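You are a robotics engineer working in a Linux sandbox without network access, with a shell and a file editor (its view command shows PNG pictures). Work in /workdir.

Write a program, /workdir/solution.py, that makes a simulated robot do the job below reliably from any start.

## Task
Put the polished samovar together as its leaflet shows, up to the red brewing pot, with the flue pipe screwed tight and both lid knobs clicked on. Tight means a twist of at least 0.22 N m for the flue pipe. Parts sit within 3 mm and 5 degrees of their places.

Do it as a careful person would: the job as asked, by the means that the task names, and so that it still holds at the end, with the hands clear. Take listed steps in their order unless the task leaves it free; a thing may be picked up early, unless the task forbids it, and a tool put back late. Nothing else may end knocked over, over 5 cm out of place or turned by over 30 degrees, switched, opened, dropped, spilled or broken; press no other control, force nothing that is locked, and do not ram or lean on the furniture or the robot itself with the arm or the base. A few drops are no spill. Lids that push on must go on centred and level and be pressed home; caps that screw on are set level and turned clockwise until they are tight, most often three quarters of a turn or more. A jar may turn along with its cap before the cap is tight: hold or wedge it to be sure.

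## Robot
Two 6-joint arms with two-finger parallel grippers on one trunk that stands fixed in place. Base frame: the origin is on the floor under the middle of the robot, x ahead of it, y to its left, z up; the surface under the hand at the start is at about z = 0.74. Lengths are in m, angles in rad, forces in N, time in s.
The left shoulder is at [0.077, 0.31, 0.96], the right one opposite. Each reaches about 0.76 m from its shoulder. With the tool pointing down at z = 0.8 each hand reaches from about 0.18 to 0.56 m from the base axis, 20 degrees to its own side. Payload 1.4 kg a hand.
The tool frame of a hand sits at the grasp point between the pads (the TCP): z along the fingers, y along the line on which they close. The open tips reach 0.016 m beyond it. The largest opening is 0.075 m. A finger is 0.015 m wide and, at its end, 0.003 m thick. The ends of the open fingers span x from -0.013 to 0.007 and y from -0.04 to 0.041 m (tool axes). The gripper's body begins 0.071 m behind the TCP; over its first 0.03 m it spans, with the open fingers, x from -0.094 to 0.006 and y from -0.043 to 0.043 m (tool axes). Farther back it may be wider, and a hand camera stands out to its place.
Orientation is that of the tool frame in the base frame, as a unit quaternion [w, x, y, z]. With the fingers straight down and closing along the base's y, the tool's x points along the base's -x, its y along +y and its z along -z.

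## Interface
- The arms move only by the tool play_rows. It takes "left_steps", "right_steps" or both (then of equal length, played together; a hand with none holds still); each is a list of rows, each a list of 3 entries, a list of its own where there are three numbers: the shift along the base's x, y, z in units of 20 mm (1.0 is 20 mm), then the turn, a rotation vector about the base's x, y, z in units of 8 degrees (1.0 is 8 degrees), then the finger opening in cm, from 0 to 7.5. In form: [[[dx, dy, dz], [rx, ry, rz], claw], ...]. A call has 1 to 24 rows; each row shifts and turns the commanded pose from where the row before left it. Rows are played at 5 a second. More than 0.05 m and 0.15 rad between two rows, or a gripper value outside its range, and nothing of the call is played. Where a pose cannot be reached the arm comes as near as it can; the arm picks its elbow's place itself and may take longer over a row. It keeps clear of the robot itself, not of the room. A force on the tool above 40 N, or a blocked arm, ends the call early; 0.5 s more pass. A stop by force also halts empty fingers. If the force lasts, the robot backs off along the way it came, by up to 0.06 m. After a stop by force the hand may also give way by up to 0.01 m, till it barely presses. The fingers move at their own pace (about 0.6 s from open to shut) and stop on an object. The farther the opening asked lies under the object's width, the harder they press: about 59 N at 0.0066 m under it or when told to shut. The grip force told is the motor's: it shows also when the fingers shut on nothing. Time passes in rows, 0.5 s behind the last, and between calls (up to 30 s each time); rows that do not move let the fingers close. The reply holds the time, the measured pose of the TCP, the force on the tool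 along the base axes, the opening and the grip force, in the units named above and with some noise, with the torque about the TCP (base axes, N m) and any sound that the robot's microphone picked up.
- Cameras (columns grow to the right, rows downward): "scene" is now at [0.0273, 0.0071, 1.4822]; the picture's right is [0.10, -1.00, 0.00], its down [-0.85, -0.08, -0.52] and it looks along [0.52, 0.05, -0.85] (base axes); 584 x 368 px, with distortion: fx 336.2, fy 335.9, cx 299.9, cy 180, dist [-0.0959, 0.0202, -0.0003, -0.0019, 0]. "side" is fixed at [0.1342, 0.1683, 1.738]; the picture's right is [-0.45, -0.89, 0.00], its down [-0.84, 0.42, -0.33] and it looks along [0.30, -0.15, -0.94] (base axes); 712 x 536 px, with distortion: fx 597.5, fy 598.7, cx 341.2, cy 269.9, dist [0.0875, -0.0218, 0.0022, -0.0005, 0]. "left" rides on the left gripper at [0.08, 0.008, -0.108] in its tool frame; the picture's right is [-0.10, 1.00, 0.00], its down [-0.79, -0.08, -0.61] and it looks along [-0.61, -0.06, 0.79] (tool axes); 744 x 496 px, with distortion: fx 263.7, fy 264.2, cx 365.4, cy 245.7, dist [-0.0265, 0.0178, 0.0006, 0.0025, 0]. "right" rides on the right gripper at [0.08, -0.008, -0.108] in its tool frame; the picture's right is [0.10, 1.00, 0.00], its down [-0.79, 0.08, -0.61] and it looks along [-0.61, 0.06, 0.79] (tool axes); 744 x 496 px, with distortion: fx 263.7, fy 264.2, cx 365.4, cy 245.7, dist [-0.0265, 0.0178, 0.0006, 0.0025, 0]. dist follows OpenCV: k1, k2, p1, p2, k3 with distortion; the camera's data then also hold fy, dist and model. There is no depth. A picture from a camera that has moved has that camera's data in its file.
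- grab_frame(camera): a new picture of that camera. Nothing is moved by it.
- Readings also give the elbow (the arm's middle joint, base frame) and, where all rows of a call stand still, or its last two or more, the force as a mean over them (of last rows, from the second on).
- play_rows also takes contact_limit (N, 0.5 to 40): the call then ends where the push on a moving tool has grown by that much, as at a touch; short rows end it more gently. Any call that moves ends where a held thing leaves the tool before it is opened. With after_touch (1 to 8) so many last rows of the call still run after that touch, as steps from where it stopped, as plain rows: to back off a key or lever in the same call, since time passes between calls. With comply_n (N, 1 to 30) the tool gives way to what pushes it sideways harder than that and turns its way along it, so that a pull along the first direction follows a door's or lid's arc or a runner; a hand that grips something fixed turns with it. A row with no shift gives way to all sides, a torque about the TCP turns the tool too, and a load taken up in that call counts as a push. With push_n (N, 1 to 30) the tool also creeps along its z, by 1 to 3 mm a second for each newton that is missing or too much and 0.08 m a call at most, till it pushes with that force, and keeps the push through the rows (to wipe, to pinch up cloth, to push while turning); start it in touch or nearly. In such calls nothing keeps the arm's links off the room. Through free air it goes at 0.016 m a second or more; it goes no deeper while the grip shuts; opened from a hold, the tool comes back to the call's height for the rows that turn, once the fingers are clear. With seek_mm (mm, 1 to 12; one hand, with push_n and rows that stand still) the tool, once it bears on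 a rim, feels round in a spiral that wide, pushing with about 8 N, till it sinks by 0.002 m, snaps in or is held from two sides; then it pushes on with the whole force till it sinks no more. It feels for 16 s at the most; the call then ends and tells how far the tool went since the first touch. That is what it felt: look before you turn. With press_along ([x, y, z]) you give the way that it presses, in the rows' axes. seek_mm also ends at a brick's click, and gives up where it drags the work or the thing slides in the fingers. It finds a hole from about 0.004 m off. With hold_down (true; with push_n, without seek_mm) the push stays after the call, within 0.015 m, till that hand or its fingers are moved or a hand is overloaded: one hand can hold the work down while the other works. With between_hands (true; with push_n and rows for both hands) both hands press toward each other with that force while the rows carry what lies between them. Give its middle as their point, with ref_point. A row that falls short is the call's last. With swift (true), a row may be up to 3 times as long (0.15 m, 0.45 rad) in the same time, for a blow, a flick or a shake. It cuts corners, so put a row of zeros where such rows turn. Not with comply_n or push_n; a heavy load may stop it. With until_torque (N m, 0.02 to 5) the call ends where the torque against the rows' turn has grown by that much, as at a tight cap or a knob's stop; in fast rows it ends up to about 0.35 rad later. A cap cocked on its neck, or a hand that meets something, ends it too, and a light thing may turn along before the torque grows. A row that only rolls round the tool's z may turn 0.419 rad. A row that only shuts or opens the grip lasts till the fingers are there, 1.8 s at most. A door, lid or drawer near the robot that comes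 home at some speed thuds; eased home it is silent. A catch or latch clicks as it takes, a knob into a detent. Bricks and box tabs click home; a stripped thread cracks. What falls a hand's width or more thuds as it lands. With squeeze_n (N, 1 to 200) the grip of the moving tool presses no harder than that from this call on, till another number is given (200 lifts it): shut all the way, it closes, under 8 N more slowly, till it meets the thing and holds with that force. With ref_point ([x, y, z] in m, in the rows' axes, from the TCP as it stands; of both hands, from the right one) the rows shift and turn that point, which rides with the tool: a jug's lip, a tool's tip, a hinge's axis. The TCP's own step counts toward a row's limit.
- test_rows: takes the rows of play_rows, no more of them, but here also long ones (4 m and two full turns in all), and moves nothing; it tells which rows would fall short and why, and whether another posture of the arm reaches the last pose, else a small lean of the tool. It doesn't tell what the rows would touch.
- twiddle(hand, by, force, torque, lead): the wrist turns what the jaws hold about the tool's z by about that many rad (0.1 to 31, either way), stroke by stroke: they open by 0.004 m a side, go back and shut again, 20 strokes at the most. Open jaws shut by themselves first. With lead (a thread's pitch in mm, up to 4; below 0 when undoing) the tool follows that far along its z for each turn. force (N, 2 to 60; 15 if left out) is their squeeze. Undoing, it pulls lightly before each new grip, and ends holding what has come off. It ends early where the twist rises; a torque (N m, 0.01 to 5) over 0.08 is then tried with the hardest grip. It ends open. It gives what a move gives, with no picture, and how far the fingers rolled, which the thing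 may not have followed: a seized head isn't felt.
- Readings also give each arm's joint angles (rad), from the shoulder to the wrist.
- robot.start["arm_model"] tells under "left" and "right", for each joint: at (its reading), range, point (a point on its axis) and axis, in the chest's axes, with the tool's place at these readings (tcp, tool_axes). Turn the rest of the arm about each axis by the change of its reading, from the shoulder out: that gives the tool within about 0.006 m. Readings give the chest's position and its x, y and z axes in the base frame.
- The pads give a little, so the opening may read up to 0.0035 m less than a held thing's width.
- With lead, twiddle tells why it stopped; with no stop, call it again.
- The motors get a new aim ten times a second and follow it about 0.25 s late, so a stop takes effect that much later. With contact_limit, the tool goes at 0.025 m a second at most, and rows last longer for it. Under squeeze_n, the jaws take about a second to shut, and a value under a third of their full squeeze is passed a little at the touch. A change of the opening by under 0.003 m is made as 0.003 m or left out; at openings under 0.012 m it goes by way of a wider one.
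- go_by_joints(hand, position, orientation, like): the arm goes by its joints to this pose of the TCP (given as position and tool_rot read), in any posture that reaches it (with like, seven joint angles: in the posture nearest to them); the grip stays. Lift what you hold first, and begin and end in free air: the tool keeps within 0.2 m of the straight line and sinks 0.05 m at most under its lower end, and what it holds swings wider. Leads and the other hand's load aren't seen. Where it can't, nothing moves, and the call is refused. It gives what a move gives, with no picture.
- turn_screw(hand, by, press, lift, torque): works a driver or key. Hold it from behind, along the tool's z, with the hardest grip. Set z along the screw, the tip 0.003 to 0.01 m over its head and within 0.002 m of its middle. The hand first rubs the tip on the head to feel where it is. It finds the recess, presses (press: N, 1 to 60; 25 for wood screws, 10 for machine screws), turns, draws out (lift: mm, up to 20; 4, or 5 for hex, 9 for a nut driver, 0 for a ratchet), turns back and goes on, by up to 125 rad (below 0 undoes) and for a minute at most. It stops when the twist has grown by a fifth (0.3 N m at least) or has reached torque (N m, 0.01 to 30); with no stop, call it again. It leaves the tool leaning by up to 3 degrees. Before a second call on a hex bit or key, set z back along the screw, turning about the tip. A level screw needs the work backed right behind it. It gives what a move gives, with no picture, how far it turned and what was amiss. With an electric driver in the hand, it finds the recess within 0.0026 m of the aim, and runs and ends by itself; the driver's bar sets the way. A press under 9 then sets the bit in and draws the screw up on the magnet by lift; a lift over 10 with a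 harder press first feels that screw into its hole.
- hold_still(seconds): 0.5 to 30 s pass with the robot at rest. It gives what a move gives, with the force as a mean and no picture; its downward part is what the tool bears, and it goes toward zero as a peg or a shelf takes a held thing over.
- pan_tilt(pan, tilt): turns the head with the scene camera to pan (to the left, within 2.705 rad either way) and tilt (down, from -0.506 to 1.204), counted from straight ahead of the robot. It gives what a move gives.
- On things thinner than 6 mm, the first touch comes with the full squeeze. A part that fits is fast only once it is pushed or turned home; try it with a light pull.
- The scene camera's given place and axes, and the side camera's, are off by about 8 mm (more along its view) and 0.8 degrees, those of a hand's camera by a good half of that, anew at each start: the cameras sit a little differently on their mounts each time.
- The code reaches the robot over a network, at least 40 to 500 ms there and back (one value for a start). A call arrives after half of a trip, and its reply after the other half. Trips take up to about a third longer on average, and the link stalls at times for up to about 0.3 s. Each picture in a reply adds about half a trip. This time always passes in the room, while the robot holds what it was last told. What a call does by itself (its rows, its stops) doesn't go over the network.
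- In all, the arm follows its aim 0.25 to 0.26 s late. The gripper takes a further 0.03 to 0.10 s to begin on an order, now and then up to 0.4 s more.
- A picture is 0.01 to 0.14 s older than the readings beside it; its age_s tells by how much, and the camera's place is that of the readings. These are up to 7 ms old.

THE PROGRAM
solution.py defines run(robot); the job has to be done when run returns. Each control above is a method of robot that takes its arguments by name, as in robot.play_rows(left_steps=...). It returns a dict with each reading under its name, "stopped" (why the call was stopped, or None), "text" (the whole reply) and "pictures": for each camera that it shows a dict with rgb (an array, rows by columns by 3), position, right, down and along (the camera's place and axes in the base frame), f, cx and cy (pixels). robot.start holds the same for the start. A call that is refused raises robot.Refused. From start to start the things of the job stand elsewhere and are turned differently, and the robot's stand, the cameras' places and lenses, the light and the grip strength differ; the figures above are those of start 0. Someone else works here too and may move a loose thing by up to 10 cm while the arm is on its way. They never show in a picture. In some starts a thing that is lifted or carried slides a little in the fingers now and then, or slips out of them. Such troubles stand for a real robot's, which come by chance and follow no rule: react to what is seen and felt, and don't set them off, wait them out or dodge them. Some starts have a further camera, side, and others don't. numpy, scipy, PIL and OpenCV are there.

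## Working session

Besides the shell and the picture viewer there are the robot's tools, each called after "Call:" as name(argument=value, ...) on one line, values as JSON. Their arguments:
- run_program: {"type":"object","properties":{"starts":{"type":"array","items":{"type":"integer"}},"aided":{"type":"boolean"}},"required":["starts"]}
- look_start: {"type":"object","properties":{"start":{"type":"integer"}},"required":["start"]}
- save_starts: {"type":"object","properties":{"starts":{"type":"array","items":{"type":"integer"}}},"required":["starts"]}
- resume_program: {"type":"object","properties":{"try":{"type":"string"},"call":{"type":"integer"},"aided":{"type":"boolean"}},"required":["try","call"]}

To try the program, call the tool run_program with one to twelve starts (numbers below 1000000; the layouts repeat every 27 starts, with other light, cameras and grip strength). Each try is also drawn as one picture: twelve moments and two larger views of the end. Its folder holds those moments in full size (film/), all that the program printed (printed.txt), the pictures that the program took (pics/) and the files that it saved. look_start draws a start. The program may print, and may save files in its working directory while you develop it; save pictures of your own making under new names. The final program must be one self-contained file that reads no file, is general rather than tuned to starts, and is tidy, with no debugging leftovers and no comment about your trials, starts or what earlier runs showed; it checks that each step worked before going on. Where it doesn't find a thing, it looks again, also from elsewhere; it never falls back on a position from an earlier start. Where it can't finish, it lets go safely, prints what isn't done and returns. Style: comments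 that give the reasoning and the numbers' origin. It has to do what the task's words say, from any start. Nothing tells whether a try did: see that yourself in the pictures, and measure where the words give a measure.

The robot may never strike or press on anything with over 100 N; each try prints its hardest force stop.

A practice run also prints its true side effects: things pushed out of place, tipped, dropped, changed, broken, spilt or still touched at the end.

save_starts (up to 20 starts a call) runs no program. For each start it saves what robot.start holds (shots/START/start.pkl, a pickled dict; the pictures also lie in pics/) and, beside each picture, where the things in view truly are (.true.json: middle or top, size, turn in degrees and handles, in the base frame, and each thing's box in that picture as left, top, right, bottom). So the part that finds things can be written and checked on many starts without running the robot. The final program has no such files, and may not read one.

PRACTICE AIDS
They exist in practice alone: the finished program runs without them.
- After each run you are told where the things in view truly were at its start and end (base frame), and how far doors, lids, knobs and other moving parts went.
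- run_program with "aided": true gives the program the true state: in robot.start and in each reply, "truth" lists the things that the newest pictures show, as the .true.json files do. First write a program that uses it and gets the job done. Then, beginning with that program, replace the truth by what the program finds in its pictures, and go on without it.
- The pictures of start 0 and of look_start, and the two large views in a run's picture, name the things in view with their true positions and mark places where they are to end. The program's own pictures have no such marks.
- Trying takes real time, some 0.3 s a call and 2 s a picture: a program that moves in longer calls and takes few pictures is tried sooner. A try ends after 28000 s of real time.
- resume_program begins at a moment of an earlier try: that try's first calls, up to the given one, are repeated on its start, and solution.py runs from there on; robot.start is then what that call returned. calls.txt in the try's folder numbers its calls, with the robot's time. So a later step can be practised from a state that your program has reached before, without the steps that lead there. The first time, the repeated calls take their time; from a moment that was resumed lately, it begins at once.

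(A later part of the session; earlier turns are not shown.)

```bash
cd /workdir && cat src/f_world.py src/g_motion.py
```

```text
# ----------------------------------------------------------------------------
# What is known of the scene. One Kalman filter holds the arms' and cameras'
# calibration together with the parts' poses, so that a hand's place relative to
# a part is known to a fraction of a millimetre though neither is in the room.
# ----------------------------------------------------------------------------

def spread(shift_mm, turn_deg):
    """Six standard deviations, from one or three of each kind."""
    return np.concatenate([np.broadcast_to(shift_mm, 3) * MM, np.broadcast_to(turn_deg, 3) * DEG])


class Body:
    """Something whose pose relative to a parent is estimated. Without a parent it is in the room."""

    def __init__(self, world, parent, local, doubt=None, shape=None):
        self.world, self.parent, self.local, self.shape = world, parent, local, shape
        self.slot = None if doubt is None else world.enrol(self, doubt)

    def pose(self):
        return self.parent.pose() @ self.local if self.parent else self.local

    def sensitivity(self):
        """How the pose changes with each number that the filter estimates."""
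        out = (adjoint(inverse(self.local)) @ self.parent.sensitivity() if self.parent
               else np.zeros((6, len(self.world.cov))))
        if self.slot:
            out[:, self.slot] += np.eye(6)
        return out

    def correct(self, step):
        self.local = nudged(self.local, step)

    def root(self):
        return self.parent.root() if self.parent else self

    def rides_on(self, other):
        return self is other or bool(self.parent and self.parent.rides_on(other))


class Linkage(Body):
    """An arm. Its true tool pose follows from the motors' readings and from `local`: the error of
    its base (6), the joints' offsets (6), their sag under gravity (3) and their present play (6)."""

    PLAY = np.array([0.07, 0.08, 0.08, 0.12, 0.12, 0.2]) * DEG
    BACKLASH = 0.15 * DEG  # of the first joint, either way; gravity takes up that of the others

    def __init__(self, world, side, start):
        doubt = np.concatenate([spread(12, 0.8), np.array([1, 1, 1, 3.5, 3, 3]) * DEG,
                                np.array([0.05, 0.12, 0.3]) * DEG, self.PLAY])
        super().__init__(world, None, np.zeros(21), doubt)
        self.side, self.load, self.q = side, 0.0, joints_read(side, start)
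        self.fingers = {sign: Body(world, self, pose(), shape=FINGERS[sign]) for sign in FINGERS}
        self.read(start)
        self.mount = inverse(forward(side, self.q)) @ Picture(start["pictures"][side]).told
        self.camera = Body(world, self, self.mount, spread((3, 3, 6), 0.45))
        self.q_seen = self.q

    def read(self, reply):
        w, x, y, z = reply[self.side + "_tool_rot"]
        self.reading = pose(Rotation.from_quat([x, y, z, w]).as_matrix(), reply[self.side + "_position"])
        self.read_pose(self.reading)
        self.width = reply[self.side + "_grip_width"]
        for sign, finger in self.fingers.items():
            finger.local = pose(at=sign * self.width / 2 * EY)

    def read_pose(self, T):
        q = joints_for(self.side, T)
        q[0] = np.clip(self.q[0], q[0] - self.BACKLASH, q[0] + self.BACKLASH)
        self.q = q
        self.torques = gravity_torques(chain(self.side, self.q), self.load)
        self.correct(0)

    def correct(self, step):
        self.local = self.local + step
        root = pose(at=shoulder(self.side))
        self.base = nudged(root, self.local[:6]) @ inverse(root)
        self.frames = self.frames_at(self.q, self.torques)

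    def offsets(self, torques):
        return self.local[6:12] + self.local[15:] + np.r_[0, self.local[12:15], 0, 0] * torques

    def frames_at(self, q, torques=None):
        offsets = self.offsets(self.torques if torques is None else torques)
        return [self.base @ T for T in chain(self.side, q + offsets)]

    def posture(self, T):
        """The readings at which the tool truly is at T."""
        return joints_for(self.side, inverse(self.base) @ T) - self.offsets(self.torques)

    def pose(self):
        return self.frames[-1]

    def sensitivity(self):
        out, joints = np.zeros((6, len(self.world.cov))), jacobian(self.frames)
        out[:, self.slot] = np.hstack([adjoint(inverse(self.pose()) @ self.base @ pose(at=shoulder(self.side))),
                                       joints, joints[:, 1:4] * self.torques[1:4], joints])
        return out

    def renew_play(self):
        """A joint that has moved since the last picture sits elsewhere in its play."""
        moved = np.abs(self.q - self.q_seen)
        kept = np.exp(-moved / 0.03 - moved.max() / 0.3)
        index = np.arange(self.slot.stop - 6, self.slot.stop)
        cov = self.world.cov
        cov[index] *= kept[:, None]
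        cov[:, index] *= kept
        cov[index, index] += (1 - kept ** 2) * self.PLAY ** 2
        self.correct(np.r_[np.zeros(15), (kept - 1) * self.local[15:]])
        self.q_seen = self.q

    def shapes(self, q=None, stalk=True):
        """All that the arm is made of, with poses: as it stands, or in the posture q."""
        frames = self.frames if q is None else self.frames_at(q)
        return ([(finger.shape, frames[-1] @ finger.local) for finger in self.fingers.values()]
                + [(PALM, frames[-1])] + [(CAMERA_STALK, frames[-1])] * stalk
                + [(shape, frames[j]) for j, shape in LIMB_SHAPES])


# A part that is where it is thought to be shows about 0.7 of its edges; up to 0.3 are matched by chance.
FITS, CHANCE = 0.45, 0.3
Trial = collections.namedtuple("Trial", "evidence quality pose state")


class World:
    def __init__(self):
        self.cov = np.zeros((0, 0))
        self.bodies, self.arms, self.things = [], [], []
        self.clutter = []  # clouds of points that stand for things outside the job
        self.heard = ""

    def enrol(self, body, doubt):
        known = len(self.cov)
        self.cov = np.pad(self.cov, (0, len(doubt)))
        self.cov[known:, known:] = np.diag(np.square(doubt))
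        self.bodies.append(body)
        return slice(known, len(self.cov))

    def correct(self, step):
        for body in self.bodies:
            body.correct(step[body.slot])

    def relation(self, base, body):
        """The pose of `body` in the frame of `base` (None: the room), and its sensitivity."""
        if base is None:
            return body.pose(), body.sensitivity()
        T = inverse(base.pose()) @ body.pose()
        return T, body.sensitivity() - adjoint(inverse(T)) @ base.sensitivity()

    def doubt(self, base, body):
        H = self.relation(base, body)[1]
        return np.sqrt(np.diag(H @ self.cov @ H.T))

    def attach(self, body, parent):
        """From now on `body` moves with `parent`; what is known of it is kept."""
        local, H = self.relation(parent, body)
        F = np.eye(len(self.cov))
        F[body.slot] = H
        self.cov = F @ self.cov @ F.T
        body.parent, body.local = parent, local

    def turn(self, body, by):
        """Takes `body` to lie another way round: changed by the pose `by`, in its own axes."""
        A = adjoint(inverse(by))
        self.cov[body.slot] = A @ self.cov[body.slot]
        self.cov[:, body.slot] = self.cov[:, body.slot] @ A.T
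        body.local = body.local @ by

    def loosen(self, body, doubt, about=None):
        """Allows for `body` having moved by `doubt`, in the axes of the pose `about`."""
        A = np.eye(6) if about is None else adjoint(inverse(body.pose()) @ about)
        self.cov[body.slot, body.slot] += A * np.square(doubt) @ A.T

    def reset(self, body, parent, local, doubt, about=None):
        """Forgets what was known of `body`."""
        body.parent, body.local = parent, local
        self.cov[body.slot], self.cov[:, body.slot] = 0, 0
        self.loosen(body, doubt, about)

    def insist(self, base, body, T, doubt, about):
        """Takes it as measured that `body` is at T, relative to `base`, within `doubt` in the axes of `about`."""
        A = adjoint(inverse(about) @ body.pose())
        H = A @ self.relation(base, body)[1]
        gain = np.linalg.solve(H @ self.cov @ H.T + np.diag(np.square(doubt)), H @ self.cov).T
        self.correct(gain @ A @ change_between(body.pose(), T))
        self.shrink(gain @ H @ self.cov)

    def shrink(self, by):
        self.cov = self.cov - (by + by.T) / 2

    def placed(self, camera, first=None):
        """Every shape that `camera` may see, with its pose."""
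        bodies = [first] * bool(first) + [thing for thing in self.things if thing.found and thing is not first]
        return ([(body.shape, body.pose()) for body in bodies] + [(TRUNK, pose())]
                + [item for arm in self.arms for item in arm.shapes(stalk=camera is not arm.camera)])

    def outline(self, picture, body):
        return Outline(picture, picture.camera.pose(), self.placed(picture.camera, body))

    def in_plain_view(self, picture, body):
        """Whether most of `body` should show."""
        camera = picture.camera.pose()
        rays = apply(body.pose(), body.shape.coarse_skin) - camera[:3, 3]
        free = cast(camera[:3, 3], unit(rays), self.placed(picture.camera, body)[1:])[0] > length(rays)
        return (free & picture.holds(picture.project(rays @ camera[:3, :3]))).mean() > 0.5

    def state(self):
        return self.cov.copy(), [(body.parent, body.local) for body in self.bodies]

    def restore(self, state):
        self.cov = state[0].copy()
        for body, (parent, local) in zip(self.bodies, state[1]):
            body.parent, body.local = parent, local
        for arm in self.arms:
            arm.correct(0)

    def trials(self, pictures, body, guesses):
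        """Fits `body` to some pictures once for each of `guesses`, and gives the outcomes, the best first.
        A guess changes what is assumed beforehand, and returns by how much better its fit has to be."""
        before, trials = self.state(), []
        for guess in guesses:
            handicap = guess()
            qualities, counts = np.array([self._fit(picture, body) for picture in pictures]).T
            if counts.any():
                quality = np.average(qualities, weights=np.sqrt(counts))
                trials.append(Trial((quality - handicap - CHANCE) * counts.sum(), quality, body.pose(), self.state()))
            self.restore(before)
        return sorted(trials, key=lambda trial: -trial.evidence)

    def sight(self, pictures, body, guesses=(lambda: 0,)):
        """Corrects the estimate by the best of the trials, if that fits. Gives its quality,
        or None if too little of the body is in view to tell."""
        for best in self.trials(pictures, body, guesses):
            if best.quality > FITS:
                self.restore(best.state)
            return best.quality

    def _fit(self, picture, body):
        """The quality of the fit to one picture, and how much it counts."""
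        camera, outline = picture.camera, self.outline(picture, body)
        if len(outline.pixels) < 12:
            return 0, 0
        seen_as, H = self.relation(camera, body)
        prior, total = H @ self.cov @ H.T + 1e-12 * np.eye(6), np.zeros(len(self.cov))

        # Far from its expected place, a body is first looked for as a whole.
        middle = outline.local.mean(0)
        moves = [picture.project(apply(nudged(seen_as, 1e-5 * e), middle)) for e in np.eye(7, 6)]
        A = (np.array(moves[:6]) - moves[6]).T / 1e-5
        left = prior
        if np.trace(A @ prior @ A.T) > 2 ** 2:
            weight = np.linalg.inv(A @ prior @ A.T + 0.3 * np.eye(2))
            total = self.cov @ H.T @ A.T @ weight @ outline.best_shift(picture, A @ prior @ A.T)
            left = prior - prior @ A.T @ weight @ A @ prior
            self.correct(total)
            outline = None
        J = (outline or self.outline(picture, body)).jacobian
        blur = np.clip(1.5 * np.sqrt(np.sum(J @ left * J) / max(len(J), 1)), 1.4, 5)

        while blur > 0.5:
            outline = outline or self.outline(picture, body)
            if len(outline.pixels) < 12:
                return 0, 0
            # Three more unknowns take up what all edges share: a shift and a swelling, in pixels.
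            J = np.column_stack([outline.jacobian, outline.normals, outline.outward])
            H = self.relation(camera, body)[1]
            stiff = np.diag(np.r_[np.zeros(6), 1 / 0.15 ** 2, 1 / 0.15 ** 2, 1 / 0.2 ** 2])
            stiff[:6, :6] = np.linalg.inv(H @ self.cov @ H.T + 1e-12 * np.eye(6))
            offsets, weights = outline.candidates(picture, 2.5 * blur + 1.5)
            now = fit = np.r_[H @ total, 0, 0, 0]
            # Edges are good to about 0.45 px, the shapes to 0.2 mm, and errors are alike over some 12 px.
            variance = (0.45 ** 2 + np.square(0.2 * MM * length(J[:, :3]))) * 12 / outline.spacing
            for tolerance in np.repeat([blur, max(0.7 * blur, 0.6)], 4):
                found, sure = matched(offsets, weights, J @ (fit - now), tolerance)
                w = sure * np.where(outline.signed, 1, 0.4) / variance
                information = stiff + J.T * w @ J
                fit = np.linalg.solve(information, J.T @ (w * (found + J @ now)))
            gain = self.cov @ H.T @ stiff[:6, :6]
            self.correct(gain @ fit[:6] - total)
            total = gain @ fit[:6]
            telling = np.where(outline.signed, 1, 0.25)
            blur, outline = blur / 2, None
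        odd = fit[:6] @ stiff[:6, :6] @ fit[:6]
        learnt = np.linalg.inv(stiff[:6, :6]) - np.linalg.inv(information)[:6, :6]
        self.shrink(gain @ learnt @ gain.T)
        return np.average(sure, weights=telling) * ramp(odd, 90, 40), telling.sum()


# ----------------------------------------------------------------------------
# Moving an arm
# ----------------------------------------------------------------------------

class Setback(Exception):
    """A step has not worked; it may be tried again."""


class Arm(Linkage):
    # The joints are springs (N m / rad), and friction holds them this far (rad) behind their command.
    STIFFNESS = np.array([80, 80, 80, 10, 10, 10])
    FRICTION = np.array([0.007, 0.015, 0.008, 0.005, 0.005, 0.005])

    def __init__(self, robot, world, side):
        super().__init__(world, side, robot.start)
        world.arms.append(self)
        self.robot, self.reply = robot, robot.start
        self.command, self.sent = self.q, forward(side, self.q)
        self.lag = np.array([self.FRICTION, -self.FRICTION])  # as learnt, for each way of turning
        self.opening = 75 * MM
        self.held = self.grip = None
        self.balked = []  # the tool's poses at setbacks

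    def mirrored(self, posture):
        """A posture of the left arm, as this arm takes it."""
        return posture * [SIDES[self.side], 1, 1, 1, SIDES[self.side], SIDES[self.side]]

    def take_in(self, reply):
        self.reply = reply
        self.world.heard += str(reply.get("heard") or "")
        for arm in self.world.arms:
            arm.read(reply)

    def send(self, postures, **options):
        """Commands these postures, one a row."""
        for first in range(0, len(postures), 24):
            rows = []
            for self.command in postures[first:first + 24]:
                # The robot rounds each row, so they are rounded here and the rest is carried on.
                T = forward(self.side, self.command)
                shift = (T - self.sent)[:3, 3].round(4)
                turn = vector_of(T[:3, :3] @ self.sent[:3, :3].T).round(3)
                self.sent = pose(rot_of(turn) @ self.sent[:3, :3], self.sent[:3, 3] + shift)
                rows.append([(shift / 0.02).tolist(), (turn / (8 * DEG)).tolist(),
                             float(np.clip(100 * self.opening, 0, 7.5))])
            self.take_in(self.robot.play_rows(**{self.side + "_steps": rows}, **options))
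            if self.reply["stopped"] or "short by" in self.reply["text"]:
                why = self.reply["stopped"] or f"the {self.side} hand falls short"
                self.resume()
                raise Setback(why)
            if self.has_dropped():
                raise Setback(f"{self.held} has slipped out")

    def has_dropped(self):
        return self.held and self.width < self.grip.width / 3

    def resume(self):
        """Rows are relative, so after a stop the command is made a known pose again."""
        self.command = self.q + self.yield_to(self.q)
        self.sent = forward(self.side, self.command)
        x, y, z, w = Rotation.from_matrix(self.sent[:3, :3]).as_quat().tolist()
        try:
            self.take_in(self.robot.go_by_joints(
                hand=self.side, position=self.sent[:3, 3].tolist(), orientation=[w, x, y, z],
                like=self.reply[self.side + "_joint angles"]))
        except self.robot.Refused:
            pass  # the stop has left the command near the tool, and the lag that is learnt takes up the rest

    def yield_to(self, q, push=0.0):
        """How far the joints give way under the load, and when it is pressed down with `push` N."""
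        frames = self.frames_at(q)
        up, wrench = frames[-1][2, :3], np.zeros(6)
        if self.held:
            for force, spot in ((9.81 * self.load, self.held.shape.centre), (-push, np.zeros(3))):
                wrench += force * np.r_[up, np.cross(apply(self.held.local, spot), up)]
        return jacobian(frames).T @ wrench / self.STIFFNESS

    def follow(self, postures, pace, push=0.0, learn=False, **options):
        """Goes through the postures at `pace` m a row, leading each joint by its friction."""
        way = np.vstack([self.q, postures])
        turning = np.clip(np.diff(way, axis=0) / 1.5e-3, -1, 1)
        aims = [q + self.yield_to(q, push) + self.lag[0] * (1 + t) / 2 + self.lag[1] * (1 - t) / 2
                for q, t in zip(way[1:], turning)]
        aims = np.clip(aims, JOINT_LOW - [0, 0, 0.1, 0, 0, 0], JOINT_HIGH)
        self.send(paced(self.side, np.vstack([self.command, aims]), pace), **options)
        if learn:
            self.lag += 0.5 * np.clip(way[-1] - self.q, -0.015, 0.015) * [turning[-1] == 1, turning[-1] == -1]
            self.lag = np.clip(self.lag, -0.04, 0.04)

    def line(self, A, B):
        """Postures along the straight way of the tool from A to B."""
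        shift, turn = (B - A)[:3, 3], vector_of(B[:3, :3] @ A[:3, :3].T)
        shares = np.linspace(0, 1, int(max(length(shift) / 0.015, length(turn) / 0.1)) + 2)[1:]
        return [self.posture(pose(rot_of(s * turn) @ A[:3, :3], A[:3, 3] + s * shift)) for s in shares]

    def glide(self, T, pace=8 * MM, **options):
        """Moves the tool straight to T."""
        postures = self.line(self.pose(), T)
        if slack(postures[-1]) < -0.03:
            raise Setback("the hand cannot reach there")
        self.follow(postures, pace, **options)

    def settle(self, T, within):
        """Moves the tool straight to T in free air, and again till it is there, asking a little less each time."""
        spot = self.held.local[:, 3] if self.held else [0, 0, 0, 1]
        for tolerance in within + np.array([0, 0, 0.2, 0.5, 0.8, 1.1, 1.5, 2]) * MM:
            self.glide(T, learn=True)
            if length((T - self.pose()) @ spot * [1, 1, 0.35, 0]) < tolerance:
                return
        raise Setback(f"the {self.side} hand does not get to its place")

    def set_opening(self, opening, step=75 * MM):
        """Moves the fingers, by `step` at a time."""
        for self.opening in np.linspace(self.opening, opening, int(abs(opening - self.opening) / step) + 2)[1:]:
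            self.send([self.command])

    def bear_down(self, push):
        """Rests the held thing where it is, and presses on it with `push` N."""
        self.follow([self.q], 5 * MM, push=9.81 * self.load + push)


def refined(postures, step):
    return np.vstack([postures[:1]] + [np.linspace(a, b, int(np.abs(b - a).max() / step) + 2)[1:]
                                       for a, b in zip(postures, postures[1:])])


def paced(side, postures, pace):
    """One posture a row, along straight lines in joint space."""
    fine = refined(postures, 0.04)
    tools = [forward(side, q) for q in fine]
    steps = np.array([change_between(A, B) for A, B in zip(tools, tools[1:])])
    rows = np.r_[0, np.maximum(length(steps[:, :3]) / pace, length(steps[:, 3:]) / 0.105).cumsum()]
    # Start and stop gently; the fastest row is then 1.3 times the mean, still under 0.15 rad.
    share = np.linspace(0, 1, int(rows[-1]) + 2)[1:]
    marks = rows[-1] * (share - 0.3 * np.sin(2 * np.pi * share) / (2 * np.pi))
    return np.column_stack([np.interp(marks, rows, joint) for joint in fine.T])
```

```bash
cd /workdir && cat src/h_parts.py src/i_space.py
```

```text
# ----------------------------------------------------------------------------
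# The parts, and the ways in which each can be held
# ----------------------------------------------------------------------------

TURNS = 24  # directions round a part's axis that are tried
PAD = np.array([-1, 0, 7]) * MM  # the middle of a fingertip's pad, in the tool's frame
TIP_CORNERS = np.array([[6.4, 0, 15.4], [-5, 0, 15.4]]) * MM


def turned(T, steps):
    return T @ pose(rot_z(2 * np.pi * steps / TURNS))


class Grip:
    """A way of holding a part; lengths in mm, angles in degrees. The fingers close along the part's y
    and are tilted about it by `tilt`, camera down. On a part that stands their tips end at `height`.
    On one that lies they cross its axis at `height` and end `past` beyond it. `sides` are the steps
    by which the grip may be turned round the part; fingers that come `askew` turn the part as they shut."""

    def __init__(self, tilt, width, opening, height, past=None, aside=0, sides=range(TURNS), askew=0, cost=0,
                 axes=np.eye(3)):
        rot = rot_y(-tilt * DEG) @ DOWN
        corners = (TIP_CORNERS - PAD) @ rot.T / MM
        pad = ((0, aside, height - corners[:, 2].min()) if past is None
               else (np.sign(tilt) * (past - (np.sign(tilt) * corners[:, 0]).max()), aside, height))
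        self.tools = [turned(pose(), side) @ pose(axes) @ pose(rot, np.array(pad) * MM - rot @ PAD) for side in sides]
        self.askew = pose(rot_z(askew * DEG))
        self.width, self.opening, self.cost = width * MM, opening * MM, cost + abs(askew) / 12


def grips(*size, tilts=(-30, -15, 0, 12, 24, 34, 41, 47, 52), **options):
    return [Grip(tilt, *size, **options) for tilt in tilts]


ACROSS = (0, TURNS // 2)
NEARLY_ACROSS = [side + step for side in ACROSS for step in range(-3, 4)]
ALONG = [square + tilt for square in (-90, 90) for tilt in (-35, -18, 0, 15, 28, 38, 43, 47)]
PIPE_END = Grip(0, 34, 56, 112)


@dataclasses.dataclass(eq=False)
class Kind:
    name: str
    shape: Shape
    kg: float = 0
    fold: int = TURNS  # how often it looks the same in a full turn
    grips: list = ()
    rests: tuple = (0,)  # the tilts about its x (degrees) in which it can lie on the table, the usual one first
    mix_ups: list = (pose(),)  # the ways round that are hard to tell apart from afar

    def on_table(self, T, x=0.0, y=0.0):
        """The pose, turned as T, in which it rests on the table with its middle at (x, y)."""
        middle, lowest = apply(T, self.shape.centre), apply(T, self.shape.skin)[:, 2].min()
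        return shifted(T, [x - middle[0], y - middle[1], TABLE_Z - lowest])

    def at_rest(self, T):
        """The pose nearest to T in which it rests on the table."""
        tilt = min(self.rests, key=lambda rest: abs(rest * DEG - angle_between(T[:3, 2], EZ)))
        axis = rot_z(bearing(T[:, 2])) @ rot_y(tilt * DEG) @ EZ
        return self.on_table(pose(swing(T[:3, 2], axis) @ T[:3, :3]), *apply(T, self.shape.centre)[:2])

    def ways_to_lie(self, rest):
        """Poses on the table, turned by steps that move its far end by about 15 mm."""
        T = self.on_table(pose(rot_x(rest * DEG)))
        if rest % 180 == 0 and self.fold == TURNS or self in (FOOT, LID):  # their pads and pins hardly show
            return [T]
        span = 0.9 if self is LEAFLET else 2 * np.pi / (1 if rest else self.fold)
        reach = length(apply(T, self.shape.skin)[:, :2]).max()
        return [pose(rot_z(yaw)) @ T for yaw in np.linspace(-span / 2, span / 2, int(span * reach / 0.018) + 4, False)]

    def alike(self, T):
        """The poses that cannot be told from T."""
        ends = (T, T @ pose(rot_x(np.pi))) if self is HANDLE else (T,)
        return [turned(end, steps) for end in ends for steps in range(0, TURNS, TURNS // self.fold)]


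def spins(span, step):
    return [pose(rot_z(angle * DEG)) for angle in np.arange(0, span, step)]


FOOT = Kind("foot", foot_shape(), 1.0, 6, grips(9.4, 35, 50), mix_ups=spins(60, 7.5))  # by its stud
RING = Kind("vent ring", ring_shape(), 0.04, TURNS, grips(54, 75, 5))
URN = Kind("urn", urn_shape(), 0.38, 1, [  # by its wall, away from the brackets
    grip for aside in (-58, 58) for grip in grips(4.5, 30, 90, tilts=(0, 15, 30), aside=aside, sides=NEARLY_ACROSS)],
    mix_ups=spins(360, 180))
PIPE = Kind("flue pipe", pipe_shape(), 0.13, TURNS, grips(34, 48, 112, past=7, tilts=(45, 58, 70, 82)) + [
    grip for height in (24, 68, 112) for grip in grips(34, 44, height, past=6, tilts=ALONG, cost=abs(height - 68) / 80)],
    (90, 0, 180), [pose(), pose(rot_x(np.pi), 136 * MM * EZ)])
HANDLE = Kind("handle", handle_shape(), 0.01, TURNS, [  # by its middle, or by the ends of its pins
    *grips(17, 26, 0, past=6, tilts=ALONG),
    *(Grip(0, 54, 66, -6.5, axes=rot_x(way * np.pi / 2), cost=1.5) for way in (-1, 1))], (90,))
KEY = Kind("tap key", key_shape(), 0.02, 2, [  # by the faces of its bow, or by its edges
    *(grip for askew in (0, -15, 15, -30, 30) for grip in grips(4.5, 34, 28, sides=ACROSS, askew=askew)),
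    *grips(31.4, 48, 27, sides=(6, 18), cost=1), *grips(31.4, 48, 27, sides=(5, 7, 17, 19), cost=3)],
    mix_ups=spins(180, 20))
LID = Kind("lid", lid_shape(), 0.13, 2, grips(44, 58, 18), mix_ups=spins(180, 7.5))  # by its collar
KNOB = Kind("lid knob", knob_shape(), 0.005, TURNS, grips(18, 30, 3.5))
CROWN = Kind("crown", crown_shape(), 0.05, TURNS, grips(60, 75, 12))
POT = Kind("brewing pot", pot_shape(), 0.1, 1, grips(72, 75, 18, sides=NEARLY_ACROSS), mix_ups=spins(360, 180))
CAP = Kind("brewing pot lid", cap_shape(), 0.02, TURNS, grips(15, 34, 16))  # by its knob
HOLDER = Kind("polishing holder", holder_shape(), fold=1)
LEAFLET = Kind("leaflet", leaflet_shape(), fold=1)


class Thing(Body):
    def __init__(self, world, kind):
        super().__init__(world, None, pose(), np.zeros(6), kind.shape)
        world.things.append(self)
        self.kind = kind
        self.found = False
        self.first_place = None
        self.strayed = False  # it has been lost, and may lie in any way
        self.examined = False  # from close by, since it was last found
        self.seat = None  # where it has been put in

    def __str__(self):
        return "the " + self.kind.name

    def set_found(self, found):
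        self.examined, self.seat = False, None
        self.strayed |= not found
        for thing in self.group():
            thing.found = found

    def middle(self):
        return apply(self.pose(), self.shape.centre)

    def skin(self):
        return apply(self.pose(), self.shape.skin)

    def group(self):
        """Itself and all that it carries, the largest first."""
        return sorted((thing for thing in self.world.things if thing.rides_on(self)), key=lambda t: -t.shape.radius)


# ----------------------------------------------------------------------------
# Keeping clear of things, and finding a way between them
# ----------------------------------------------------------------------------

REACH_SLACK = 0.07  # rad kept from the joints' ends, for friction, load and corrections
WAY_CLEARANCE = 20 * MM  # a moving hand trails its command by 10 mm and more
TIGHTEST = 2.6 * MM  # skins that cross have points nearer than this


@functools.cache
def hand_balls(opening):
    """Points on a hand, and a margin for each that grows with its distance from the tips."""
    points = np.vstack([PALM.skin, CAMERA_STALK.skin]
                       + [shape.skin + sign * opening / 2 * EY for sign, shape in FINGERS.items()])
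    points = np.vstack([thinned(points[(low < points[:, 2]) & (points[:, 2] <= high)], cell * MM)
                        for low, high, cell in ((-0.008, 1, 4), (-0.04, -0.008, 9), (-1, -0.04, 17))])
    return np.column_stack([points, np.minimum(0.07 * (0.0154 - points[:, 2]), 8 * MM)])


@functools.cache
def limb_balls():
    return [(joint, np.column_stack([np.linspace(a, b, int(length(np.subtract(b, a)) / 25) + 2)]) * MM, r * MM)
            for joint, a, b, r in LIMBS if joint > 1]


class Space:
    """What one arm has to keep clear of, as a cloud of points."""

    def __init__(self, arm, but=(), also=(), other_arm=True):
        self.arm = arm
        clouds = [apply(arm.base, TRUNK.skin) + 8 * MM * EX, *also]  # the robot itself stops short of its trunk
        clouds += [thing.skin() for thing in arm.world.things if thing.found and thing not in but and thing is not arm.held]
        for other in arm.world.arms:
            if other_arm and other is not arm:
                clouds += [apply(T, shape.skin) for shape, T in other.shapes()]
        self.tree = cKDTree(np.vstack(clouds + arm.world.clutter), balanced_tree=False, compact_nodes=False)

    def gaps(self, q, opening, within, load=None):
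        """Clearance of each point of the arm, and of the thing `load` in its hand, up to `within`."""
        frames, hand = self.arm.frames_at(q), hand_balls(round(opening, 3))
        groups = [(apply(frames[-1], hand[:, :3]), hand[:, 3])]
        groups += [(apply(frames[joint], points), radius) for joint, points, radius in limb_balls()]
        if load:
            groups.append((apply(frames[-1] @ load.local, load.shape.coarse_skin), 0))
        gaps = [np.minimum(self.tree.query(points, distance_upper_bound=within + np.max(margin))[0],
                           points[:, 2] - TABLE_Z + 1 * MM) - margin for points, margin in groups]
        return np.minimum(np.concatenate(gaps), within)

    def gap(self, q):
        arm = self.arm
        return self.gaps(q, arm.width if arm.held else arm.opening, 40 * MM, arm.held).min()

    def detours(self, ends):
        """Postures to try on the way: first some above its two ends, then ever wilder mixes of those."""
        arm, known = self.arm, list(ends)
        # Higher up, the hand may have to draw back, or to lean back about what it holds.
        for up, (back, lean), q in itertools.product((0.04, 0.1, 0.18), ((0, 0), (0.07, 0), (0.03, 0.45)), ends):
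            T, (out, across, _) = arm.frames_at(q)[-1], rot_z(q[0]).T
            pivot = pose(at=(T @ arm.held.local if arm.held else T)[:3, 3])
            above = arm.posture(shifted(pivot, up * EZ - back * out) @ pose(rot_of(-lean * across)) @ inverse(pivot) @ T)
            if slack(above) > REACH_SLACK:
                known.append(above)
                yield above
        dice = np.random.default_rng(0)
        for wildness in np.linspace(0.1, 0.5, 400):
            one, other = dice.choice(known, 2)
            q = dice.normal(one + (other - one) * dice.random(6).round(), wildness)
            if slack(q := np.clip(q, JOINT_LOW + REACH_SLACK, JOINT_HIGH - REACH_SLACK)) > REACH_SLACK / 2:
                yield q

    def way_to(self, goal):
        """Postures that lead the arm to `goal`, if any. A tree of clear legs grows from each end till they meet."""
        ends = [self.arm.q, goal]
        # The ends lie near things, so less room is asked for there.
        at_ends = np.array([min(gap, 0.6 * gap) - 1.5 * MM for gap in map(self.gap, ends)])

        def toward(start, end):
            """The last clear posture on the straight way from `start` to `end`."""
            whole, done, last = sweep(end - start), 0, start
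            while done < whole:
                q = start + (end - start) * done / whole
                need = min(clearance, *(at_ends + 0.08 * sweep(ends - q)))
                if (spare := self.gap(q) - need) < 0:
                    return last
                done, last = done + spare + max(need, 6 * MM), q
            return end

        def nearest(tree, q):
            return min(tree, key=lambda way: sweep(way[-1] - q))

        for clearance in (WAY_CLEARANCE, WAY_CLEARANCE / 3):
            trees = [[end] for end in ends[:1]], [[end] for end in ends[1:]]
            for aim, k in itertools.product([goal, *self.detours(ends)], (0, 1)):
                branch = nearest(trees[k], aim)
                if sweep((q := toward(branch[-1], aim)) - branch[-1]) < 10 * MM and q is not goal:
                    continue
                trees[k].append(branch := branch + [q])
                other = nearest(trees[1 - k], q)
                if toward(q, other[-1]) is other[-1]:
                    rest, way = (branch + other[::-1])[::1 - 2 * k], []
                    while len(rest) > 1:  # leaves out the corners that can be cut
                        rest = rest[next(i for i in range(len(rest) - 1, 0, -1)
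                                         if i == 1 or toward(rest[0], rest[i]) is rest[i]):]
                        way.append(rest[0])
                    return way


def sweep(change):
    """About how far (m) the farthest point of an arm moves when its joints change by so much."""
    return length(change * [0.55, 0.55, 0.4, 0.3, 0.22, 0.16])


# ----------------------------------------------------------------------------
# Choosing the hand and the grip for a move
# ----------------------------------------------------------------------------

HOVER = 40 * MM  # from this far above a hand takes its first look


def way_in(tool):
    """The fingers come from as nearly above as they can without sweeping sideways."""
    return unit(EZ - tool[2, 1] * tool[:3, 1])


def workable(tool):
    """The fingers point downward, and close along a line that is not too steep."""
    return tool[2, 2] < 0 and abs(tool[2, 1]) < 0.55


def effort(space, tool, opening, rise):
    """How awkward it is to work with the tool at this pose, and to rise from it."""
    low = space.arm.posture(tool)
    if slack(low) < REACH_SLACK:
        return np.inf
    high = space.arm.posture(shifted(tool, rise * way_in(tool)))
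    if slack(high) < REACH_SLACK:
        return np.inf
    gaps = space.gaps(low, opening, 20 * MM)
    for q in (high, (low + high) / 2):
        if gaps.min() > TIGHTEST:
            gaps = np.minimum(gaps, space.gaps(q, opening, 20 * MM))
    if gaps.min() <= TIGHTEST:
        return np.inf
    # A nearly straight elbow magnifies the motors' jitter; a leaning hand sees less well and
    # meets the part askew.
    return (np.square(1 - gaps / (20 * MM)).sum() / 25 + 3 * ramp(min(low[2], high[2]), 1.3, 0.6) ** 2
            + ramp(min(slack(low), slack(high)), 0.4, REACH_SLACK) + 0.1 * low[5] ** 2
            + 2 * (1 + tool[2, 2]) + 6 * abs(tool[2, 1])
            + sum(2 * (length(change_between(T, tool) / spread(80, 25)) < 1) for T in space.arm.balked))


@dataclasses.dataclass
class Move:
    cost: float = np.inf
    arm: Arm = None
    grip: Grip = None
    tool: np.ndarray = None  # in the thing's frame
    goal: np.ndarray = None

    def __bool__(self):
        return self.arm is not None


class Planner:
    """Weighs the ways of moving one thing."""

    def __init__(self, thing, grips=None, but=(), also=()):
        self.thing, self.grips = thing, grips or thing.kind.grips
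        self.spaces = {arm: Space(arm, [thing, *but], also, other_arm=False) for arm in thing.world.arms}
        self.efforts = {}

    def effort(self, arm, tool, opening, rise):
        key = arm, (tool + 1e-7).round(4).tobytes(), opening, rise
        if key not in self.efforts:
            self.efforts[key] = effort(self.spaces[arm], tool, opening, rise)
        return self.efforts[key]

    def picks(self, start=None):
        """The ways of picking the thing up from the pose `start`, or from where it is, best first."""
        if start is None:
            start, arm = self.thing.pose(), self.thing.parent
            if arm in self.spaces:
                return [Move(0, arm, arm.grip, inverse(self.thing.local))]
        picks = [Move(grip.cost + self.effort(arm, T, grip.opening, HOVER), arm, grip, tool)
                 for grip in self.grips for tool, T in zip(grip.tools, start @ grip.askew @ grip.tools)
                 if workable(T) for arm in self.spaces]
        return sorted((pick for pick in picks if pick.cost < np.inf), key=lambda pick: pick.cost)

    def pick_cost(self, start=None):
        return min((pick.cost for pick in self.picks(start)), default=np.inf)

    def best(self, picks, goals, rise=HOVER):
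        """The easiest move that begins with one of `picks` and ends at one of the poses `goals`."""
        best = Move()
        for pick, goal in itertools.product(picks, goals):
            if pick.cost > best.cost - 0.05:
                break
            if workable(T := goal @ pick.tool):
                cost = pick.cost + self.effort(pick.arm, T, pick.grip.opening, rise)
                if cost < best.cost:
                    best = dataclasses.replace(pick, cost=cost, goal=goal)
        return best


# ----------------------------------------------------------------------------
# Choosing where a hand's camera looks from
# ----------------------------------------------------------------------------

STANCES = [(abs(lean - 10) / 120 + (roll / 130) ** 2, rot_y(-lean * DEG) @ DOWN @ rot_z(roll * DEG))
           for lean in (-15, 10, 35, 60) for roll in range(-100, 101, 25)]


def viewpoint(arms, thing, T, slant, unlike=(), blocking=(), lowest=0):
    """The arm and the tool's pose that best show `thing` at T: from `slant` rad off its axis, and from another
    side than the cameras at the places `unlike`. The arm keeps off the placed shapes `blocking` and above `lowest`."""
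    middle, options = apply(T, thing.shape.centre), []
    costs, rots = map(np.array, zip(*STANCES))
    for azimuth, elevation in itertools.product(range(0, 360, 18), (24, 36, 50, 66)):
        way = rot_z(azimuth * DEG) @ rot_y(-elevation * DEG) @ EX
        cost = (((np.arccos(abs(way @ T[:3, 2])) - slant) / (22 * DEG)) ** 2
                + sum(4 * max(way @ unit(place - middle), 0) ** 2 for place in unlike))
        for arm, distance in itertools.product(arms, (0.19, 0.24, 0.3, 0.37)):
            eye = middle + (distance + 0.4 * thing.shape.radius) * way
            facing = rot_z(bearing(eye - shoulder(arm.side))) @ rots
            right, down, ahead = (-way @ facing @ arm.mount[:3, :3]).T
            # The lower part of the picture shows the hand itself.
            for k in np.flatnonzero((np.abs(right) < 0.9 * ahead) & (np.abs(down + 0.2 * ahead) < 0.42 * ahead)):
                options.append((cost + distance / 0.1 + costs[k], arm, facing[k], eye))

    marks = apply(T, thing.shape.coarse_skin[::len(thing.shape.coarse_skin) // 50 + 1])
    placed = [(other.shape, other.pose()) for other in thing.world.things if other.found and other is not thing]
    placed += [(TRUNK, pose()), *blocking]
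    clouds = [apply(at, shape.skin) for shape, at in [(thing.shape, T), *blocking]]
    spaces = {arm: Space(arm, also=clouds, other_arm=False) for arm in arms}
    best = np.inf, None, None
    for cost, arm, rot, eye in sorted(options, key=lambda option: option[0]):
        if cost > best[0] - 0.3:
            break
        q = arm.posture(tool := pose(rot, eye - rot @ arm.mount[:3, 3]))
        if slack(q) > REACH_SLACK and tool[2, 3] > lowest and spaces[arm].gaps(q, arm.opening, 36 * MM).min() > 35 * MM:
            hidden = cast(eye, unit(marks - eye), placed + arm.shapes(q, stalk=False))[0] < length(marks - eye) - 3 * MM
            seen = apply(inverse(tool @ arm.mount), marks)
            cut_off = (np.abs(seen[:, :2]) > seen[:, 2:] * [1.25, 0.83]).any()  # a little inside the picture's edges
            cost += 5 * hidden.mean() + 3 * cut_off + ramp(q[2], 1.1, 0.6)
            best = min(best, (cost, arm, tool), key=lambda option: option[0])
    return best[1:]
```

```bash
cd /workdir && cat src/j_a_search.py src/j_eyes.py
```

```text
# ----------------------------------------------------------------------------
# Finding things on the table
# ----------------------------------------------------------------------------

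CELL = 5 * MM
GRID = np.moveaxis(np.mgrid[0.1:1.0:CELL, -0.6:0.95:CELL], 0, -1)  # all that the arms can reach, and the leaflet


class Search:
    """A search of one picture for things that are missing."""

    def __init__(self, world, picture):
        self.world, self.picture = world, picture
        self.unexplained = np.ones(picture.size[::-1], np.float32)
        self.depth = self.unexplained * FAR
        self.pixels = picture.grid(2)
        self.rays = picture.rays(self.pixels + 0.5)
        self.explain(world.placed(picture.camera))

    def explain(self, placed):
        """Takes what these shapes account for, and what they hide, out of the search."""
        camera, (x, y) = self.picture.camera.pose(), self.pixels.T
        t, finish, owner = cast(camera[:3, 3], self.rays @ camera[:3, :3].T, placed)
        explained, depth = np.zeros_like(self.depth), np.full_like(self.depth, FAR)
        explained[y, x] = (owner >= 0) * np.where(finish == HAND, 1, ramp(self.picture.likeness[finish, y, x], 0, 0.5))
        explained[y, x] *= finish != WHITE
        depth[y, x] = t
        self.unexplained *= 1 - cv2.dilate(explained, np.ones((4, 4)))
        self.depth = np.minimum(self.depth, cv2.erode(depth, np.ones((2, 2))))

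    def plan_view(self, image, z):
        """The image as laid out on the level z, over GRID."""
        points = apply(inverse(self.picture.camera.pose()), np.dstack([GRID, np.full(GRID.shape[:2], z)]))
        pixels = self.picture.project(points)
        shows = self.picture.holds(pixels) & (points[..., 2] > 0.05) & (length(points) < sampled(self.depth, pixels))
        return sampled(image, pixels) * shows

    def likely(self, places):
        """Another kit lies along the table, with like knobs. Ours keeps within 0.4 m of its large parts."""
        large = [thing.first_place[1] for thing in self.world.things
                 if thing.first_place is not None and thing.kind in (URN, FOOT, LID, POT)]
        return 1 - 0.8 * ramp(np.abs(places[..., 1] - np.mean(large)), 0.42, 0.55) if len(large) == 4 else 1

    def spots(self, thing):
        """Where `thing` matches the picture's colours: a score and the likeliest poses for each spot."""
        picture, camera = self.picture, self.picture.camera.pose()
        group = [(each.shape, inverse(thing.pose()) @ each.pose()) for each in thing.group()]
        others, mark = self.world.placed(picture.camera), group[0][0].exact[0]
        centre = apply(group[0][1], mark.centre)

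        def matches(lies, at, reach):
            """Each way of lying at its best place near `at`: (area explained, score, pose), the best first."""
            found = []
            for T in lies:
                T = shifted(T, np.r_[at - apply(T, centre)[:2], 0])
                spot = apply(inverse(camera) @ T, centre)
                patch = Patch(picture, camera, [(shape, T @ local) for shape, local in group] + others, len(group))
                shifts = np.mgrid[-1:1:13j, -1:1:13j].reshape(2, -1).T * reach * picture.focal[0] / length(spot)
                scores = patch.scores(picture.likeness, self.unexplained, shifts) * ramp(patch.area, 0, 20)
                ray = picture.rays(picture.project(spot) + shifts[scores.argmax()]) @ camera[:3, :3].T
                T = shifted(T, on_level(camera[:3, 3], ray, apply(T, centre)[2])[0] - apply(T, centre))
                found.append(((scores.max() - 0.2) * patch.area, scores.max(), T))
            return sorted(found, key=lambda match: -match[0])

        # Where to begin: patches of its main finish that are of about its size.
        lies = [T for rest in thing.kind.rests[:None if thing.strayed else 1] for T in thing.kind.ways_to_lie(rest)]
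        plan, table = (self.plan_view(image, apply(lies[0], centre)[2]) for image in (
            picture.likeness[mark.finish] * self.unexplained, picture.likeness[[TABLE, WHITE]].max(0)))
        near, round_it, table = (cv2.GaussianBlur(image, (0, 0), share * min(mark.radius, 0.05) / CELL)
                                 for image, share in ((plan, 0.45), (plan, 1.3), (table, 2)))
        # The table's edges are lines along x or y that are longer than any part.
        lines = [cv2.morphologyEx(near, cv2.MORPH_OPEN, np.ones(size)) for size in ((1, 45), (45, 1))]
        promise = (near - np.max([0.8 * round_it, *lines], 0)) * ramp(table, -0.3, 0.7) * self.likely(GRID)
        for _ in range(8):
            if promise.max() < 0.04:
                return
            seed = GRID.reshape(-1, 2)[promise.argmax()]
            promise[length(GRID - seed) < 1.3 * mark.radius + 0.01] = 0
            _, score, T = matches(lies[::3], seed, min(mark.radius, 0.03) + 8 * MM)[0]
            if score > 0.2:
                poses, close = [], matches(lies, seed := apply(T, centre)[:2], 10 * MM)
                for *_, T in close:
                    if all(length(change_between(T, other)[3:]) > 25 * DEG for other in poses):
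                        poses.append(T)
                promise[length(GRID - seed) < 1.3 * mark.radius] = 0
                yield close[0][1] * self.likely(seed), poses[:3]

    def finds(self, thing):
        """Of the spots, those where its edges fit as well: (merit, trial) for each."""
        world, camera = self.world, self.picture.camera

        def guess(T):
            middle = pose(at=apply(T, thing.shape.centre))
            world.reset(thing, None, T, spread((30, 30, 0.3), (0.2, 0.2, 8)), middle)
            ray = pose(swing(EZ, (middle - camera.pose())[:3, 3] + 1e-9))
            world.insist(camera, thing, T, spread((2, 2, 999), 999), middle @ ray)
            return 0

        for score, poses in self.spots(thing):
            if score > 0.4:
                for trial in world.trials([self.picture], thing.group()[0], [functools.partial(guess, T) for T in poses])[:1]:
                    if (merit := score + 2 * trial.quality) > 1.8:  # the thing itself scores about 0.85 + 2 * 0.7
                        yield merit, trial

    def find(self, thing):
        finds = list(self.finds(thing))
        # Foot and lid look alike, and so do ring and crown: a spot is left to the one that it suits better.
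        for other in self.world.things:
            if not other.found and {thing.kind, other.kind} in ({FOOT, LID}, {RING, CROWN}):
                for rival, its in self.finds(other):
                    finds = [(merit, own) for merit, own in finds
                             if merit > rival or length((own.pose - its.pose)[:2, 3]) > 30 * MM]
        if finds:
            self.world.restore(max(finds, key=lambda find: find[0])[1].state)
            self.world.loosen(thing, spread((1, 1, 0), (0, 0, 3)), pose(at=thing.middle()))
            thing.set_found(True)
            for each in thing.group():
                each.first_place = each.middle() if each.first_place is None else each.first_place
            self.explain([(each.shape, each.pose()) for each in thing.group()])

    def clutter(self):
        """Points that stand for the colourful things which are no part of the job. From one picture
        they are taken to fill each column that is hidden from the table up, to 0.13 m."""
        colourful = (length(self.picture.looks[..., 1:]) > 0.2) * self.unexplained
        known = cKDTree(np.vstack([thing.skin()[:, :2] for thing in self.world.things if thing.found]))
        filled, layers = known.query(GRID, distance_upper_bound=22 * MM)[0] > 1, []
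        for z in TABLE_Z + np.arange(0.004, 0.13, 0.008):
            filled &= self.plan_view(colourful, z) > 0.5
            layers.append(np.insert(GRID[filled], 2, z, axis=1))
        return layers


# ----------------------------------------------------------------------------
# Looking
# ----------------------------------------------------------------------------

GONE = 0.2  # the quality of fit under which a thing is surely not there


class Eyes:
    def __init__(self, robot, world):
        self.robot, self.world = robot, world
        self.head = Body(world, None, pose())
        self.head_camera = Body(world, self.head, pose(), spread((8, 8, 14), 0.8))
        for arm in world.arms:
            self.see_fingers(arm, Picture(robot.start["pictures"][arm.side], arm.camera))

    def see_fingers(self, arm, picture):
        """The fingers show how the camera sits on its mount."""
        for finger in arm.fingers.values():
            self.world.sight([picture], finger)

    def picture(self, arm=None):
        """A new picture from a hand, or from the head."""
        def grab(name, camera):
            return Picture(self.robot.grab_frame(camera=name)["pictures"][name], camera)

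        if not arm:
            picture = grab("scene", self.head_camera)
            self.head.local = picture.told
            return picture
        # A picture is a little older than the place told with it, so the arm has to be at rest.
        for attempt in range(4):
            if attempt:
                arm.take_in(self.robot.hold_still(seconds=0.5))
            picture = grab(arm.side, arm.camera)
            off = change_between(arm.reading @ arm.mount, picture.told)
            if length(off[:3]) < 2.5 * MM:
                arm.mount = nudged(arm.mount, 0.05 * off)  # single readings are rounded; their mean is not
                break
        arm.read_pose(picture.told @ inverse(arm.mount))
        arm.renew_play()
        if not arm.held:
            self.see_fingers(arm, picture)
        return picture

    def take_stock(self, picture, enough=99, but=(), within=FAR):
        """Places the camera by the things that show best, till `enough` of them fit. Gives up those that
        are not where they were."""
        world, eye, qualities = self.world, picture.camera.pose()[:3, 3], {}
        for thing in sorted(world.things, key=lambda t: length(t.middle() - eye) / np.sqrt(t.shape.radius)):
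            # The leaflet's drawings are known too roughly to go by.
            if (enough and thing.found and thing not in but and thing.kind is not LEAFLET
                    and isinstance(thing.root(), Thing) and length(thing.middle() - eye) < within
                    and (quality := world.sight([picture], thing)) is not None):
                qualities[thing] = quality
                enough -= quality > FITS
        for thing in world.things:
            group = thing.group()
            best = max(qualities.get(each, 0) for each in group)
            if (thing.found and not (thing.seat and thing.parent) and best < FITS and group[0] in qualities
                    and world.in_plain_view(picture, group[0])
                    and (self.track([picture], group[0], thing) or 0) < FITS and best < GONE):
                thing.set_found(False)

    def glance(self):
        """Takes stock from the head. Its view is always the same, so its errors would add up in the filter."""
        before = self.world.state()
        self.take_stock(self.picture())
        self.world.restore(before)

    def track(self, pictures, seen, moved):
        """Fits the thing `seen`, allowing that `moved` has been pushed a little or has slid in the fingers."""
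        def guess():
            if isinstance(moved.parent, Linkage):
                self.world.loosen(moved, spread((3, 0.7, 5), (2, 5, 2)), moved.parent.pose() @ pose(at=PAD))
            elif moved.parent:
                self.world.loosen(moved, spread(3, 5))
            else:
                self.world.loosen(moved, spread((5, 5, 0.1), (0.1, 0.1, 8)), pose(at=moved.pose()[:3, 3]))
            return 0.05
        return self.world.sight(pictures, seen, [lambda: 0, guess])

    def look(self, arms, thing, under=None):
        """Fits `thing`, and the part `under` it, to new pictures from these hands. Gives them, and the thing's quality."""
        pictures = [self.picture(arm) for arm in arms]
        for picture in pictures:
            self.take_stock(picture, 2, [thing, under])
        if under:
            self.track(pictures, under, under.root())
        return pictures, self.track(pictures, thing.group()[0], thing)

    def check(self, arms, thing, under=None):
        """Looks, and gives `thing` up if it is not there."""
        pictures, quality = self.look(arms, thing, under)
        if quality is not None and quality < CHANCE:
            thing.set_found(False)
            raise Setback(f"{thing} is not where it should be")
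        return pictures

    def search(self, arm=None):
        """Takes a picture, and looks in it for all that is missing."""
        self.take_stock(picture := self.picture(arm))
        for thing in self.world.things:
            if not thing.found and thing.first_place is not None and not (thing.seat and thing.parent):
                thing.set_found(True)  # it may only have been hidden
                thing.set_found(self.world.in_plain_view(picture, largest := thing.group()[0])
                                and (self.world.sight([picture], largest) or 0) > FITS)
        search = Search(self.world, picture)
        for thing in self.world.things:
            if not thing.found and (thing.parent is None or thing.parent.found):
                search.find(thing)
        return search

    def tell_turn(self, picture, thing, turns, to_beat=0.0):
        """Tries `thing` changed by each of `turns`. Gives the lead of the one that fits best, in edge points, and
        takes it if that lead is over `to_beat`."""
        def guess(by):
            self.world.turn(thing, by)
            self.world.loosen(thing, spread(0.5, (0, 0, 8)))
            return 0

        seen = thing.group()[0]
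        trials = self.world.trials([picture], seen, [functools.partial(guess, by) for by in turns])
        if not trials or trials[0].quality < FITS:
            return 0
        same = seen.kind.alike(trials[0].pose)
        lead = trials[0].evidence - max((trial.evidence for trial in trials if all(
            length(change_between(T, trial.pose)[3:]) > 14 * DEG for T in same)), default=0)
        if lead > to_beat:
            self.world.restore(trials[0].state)
        return lead
```

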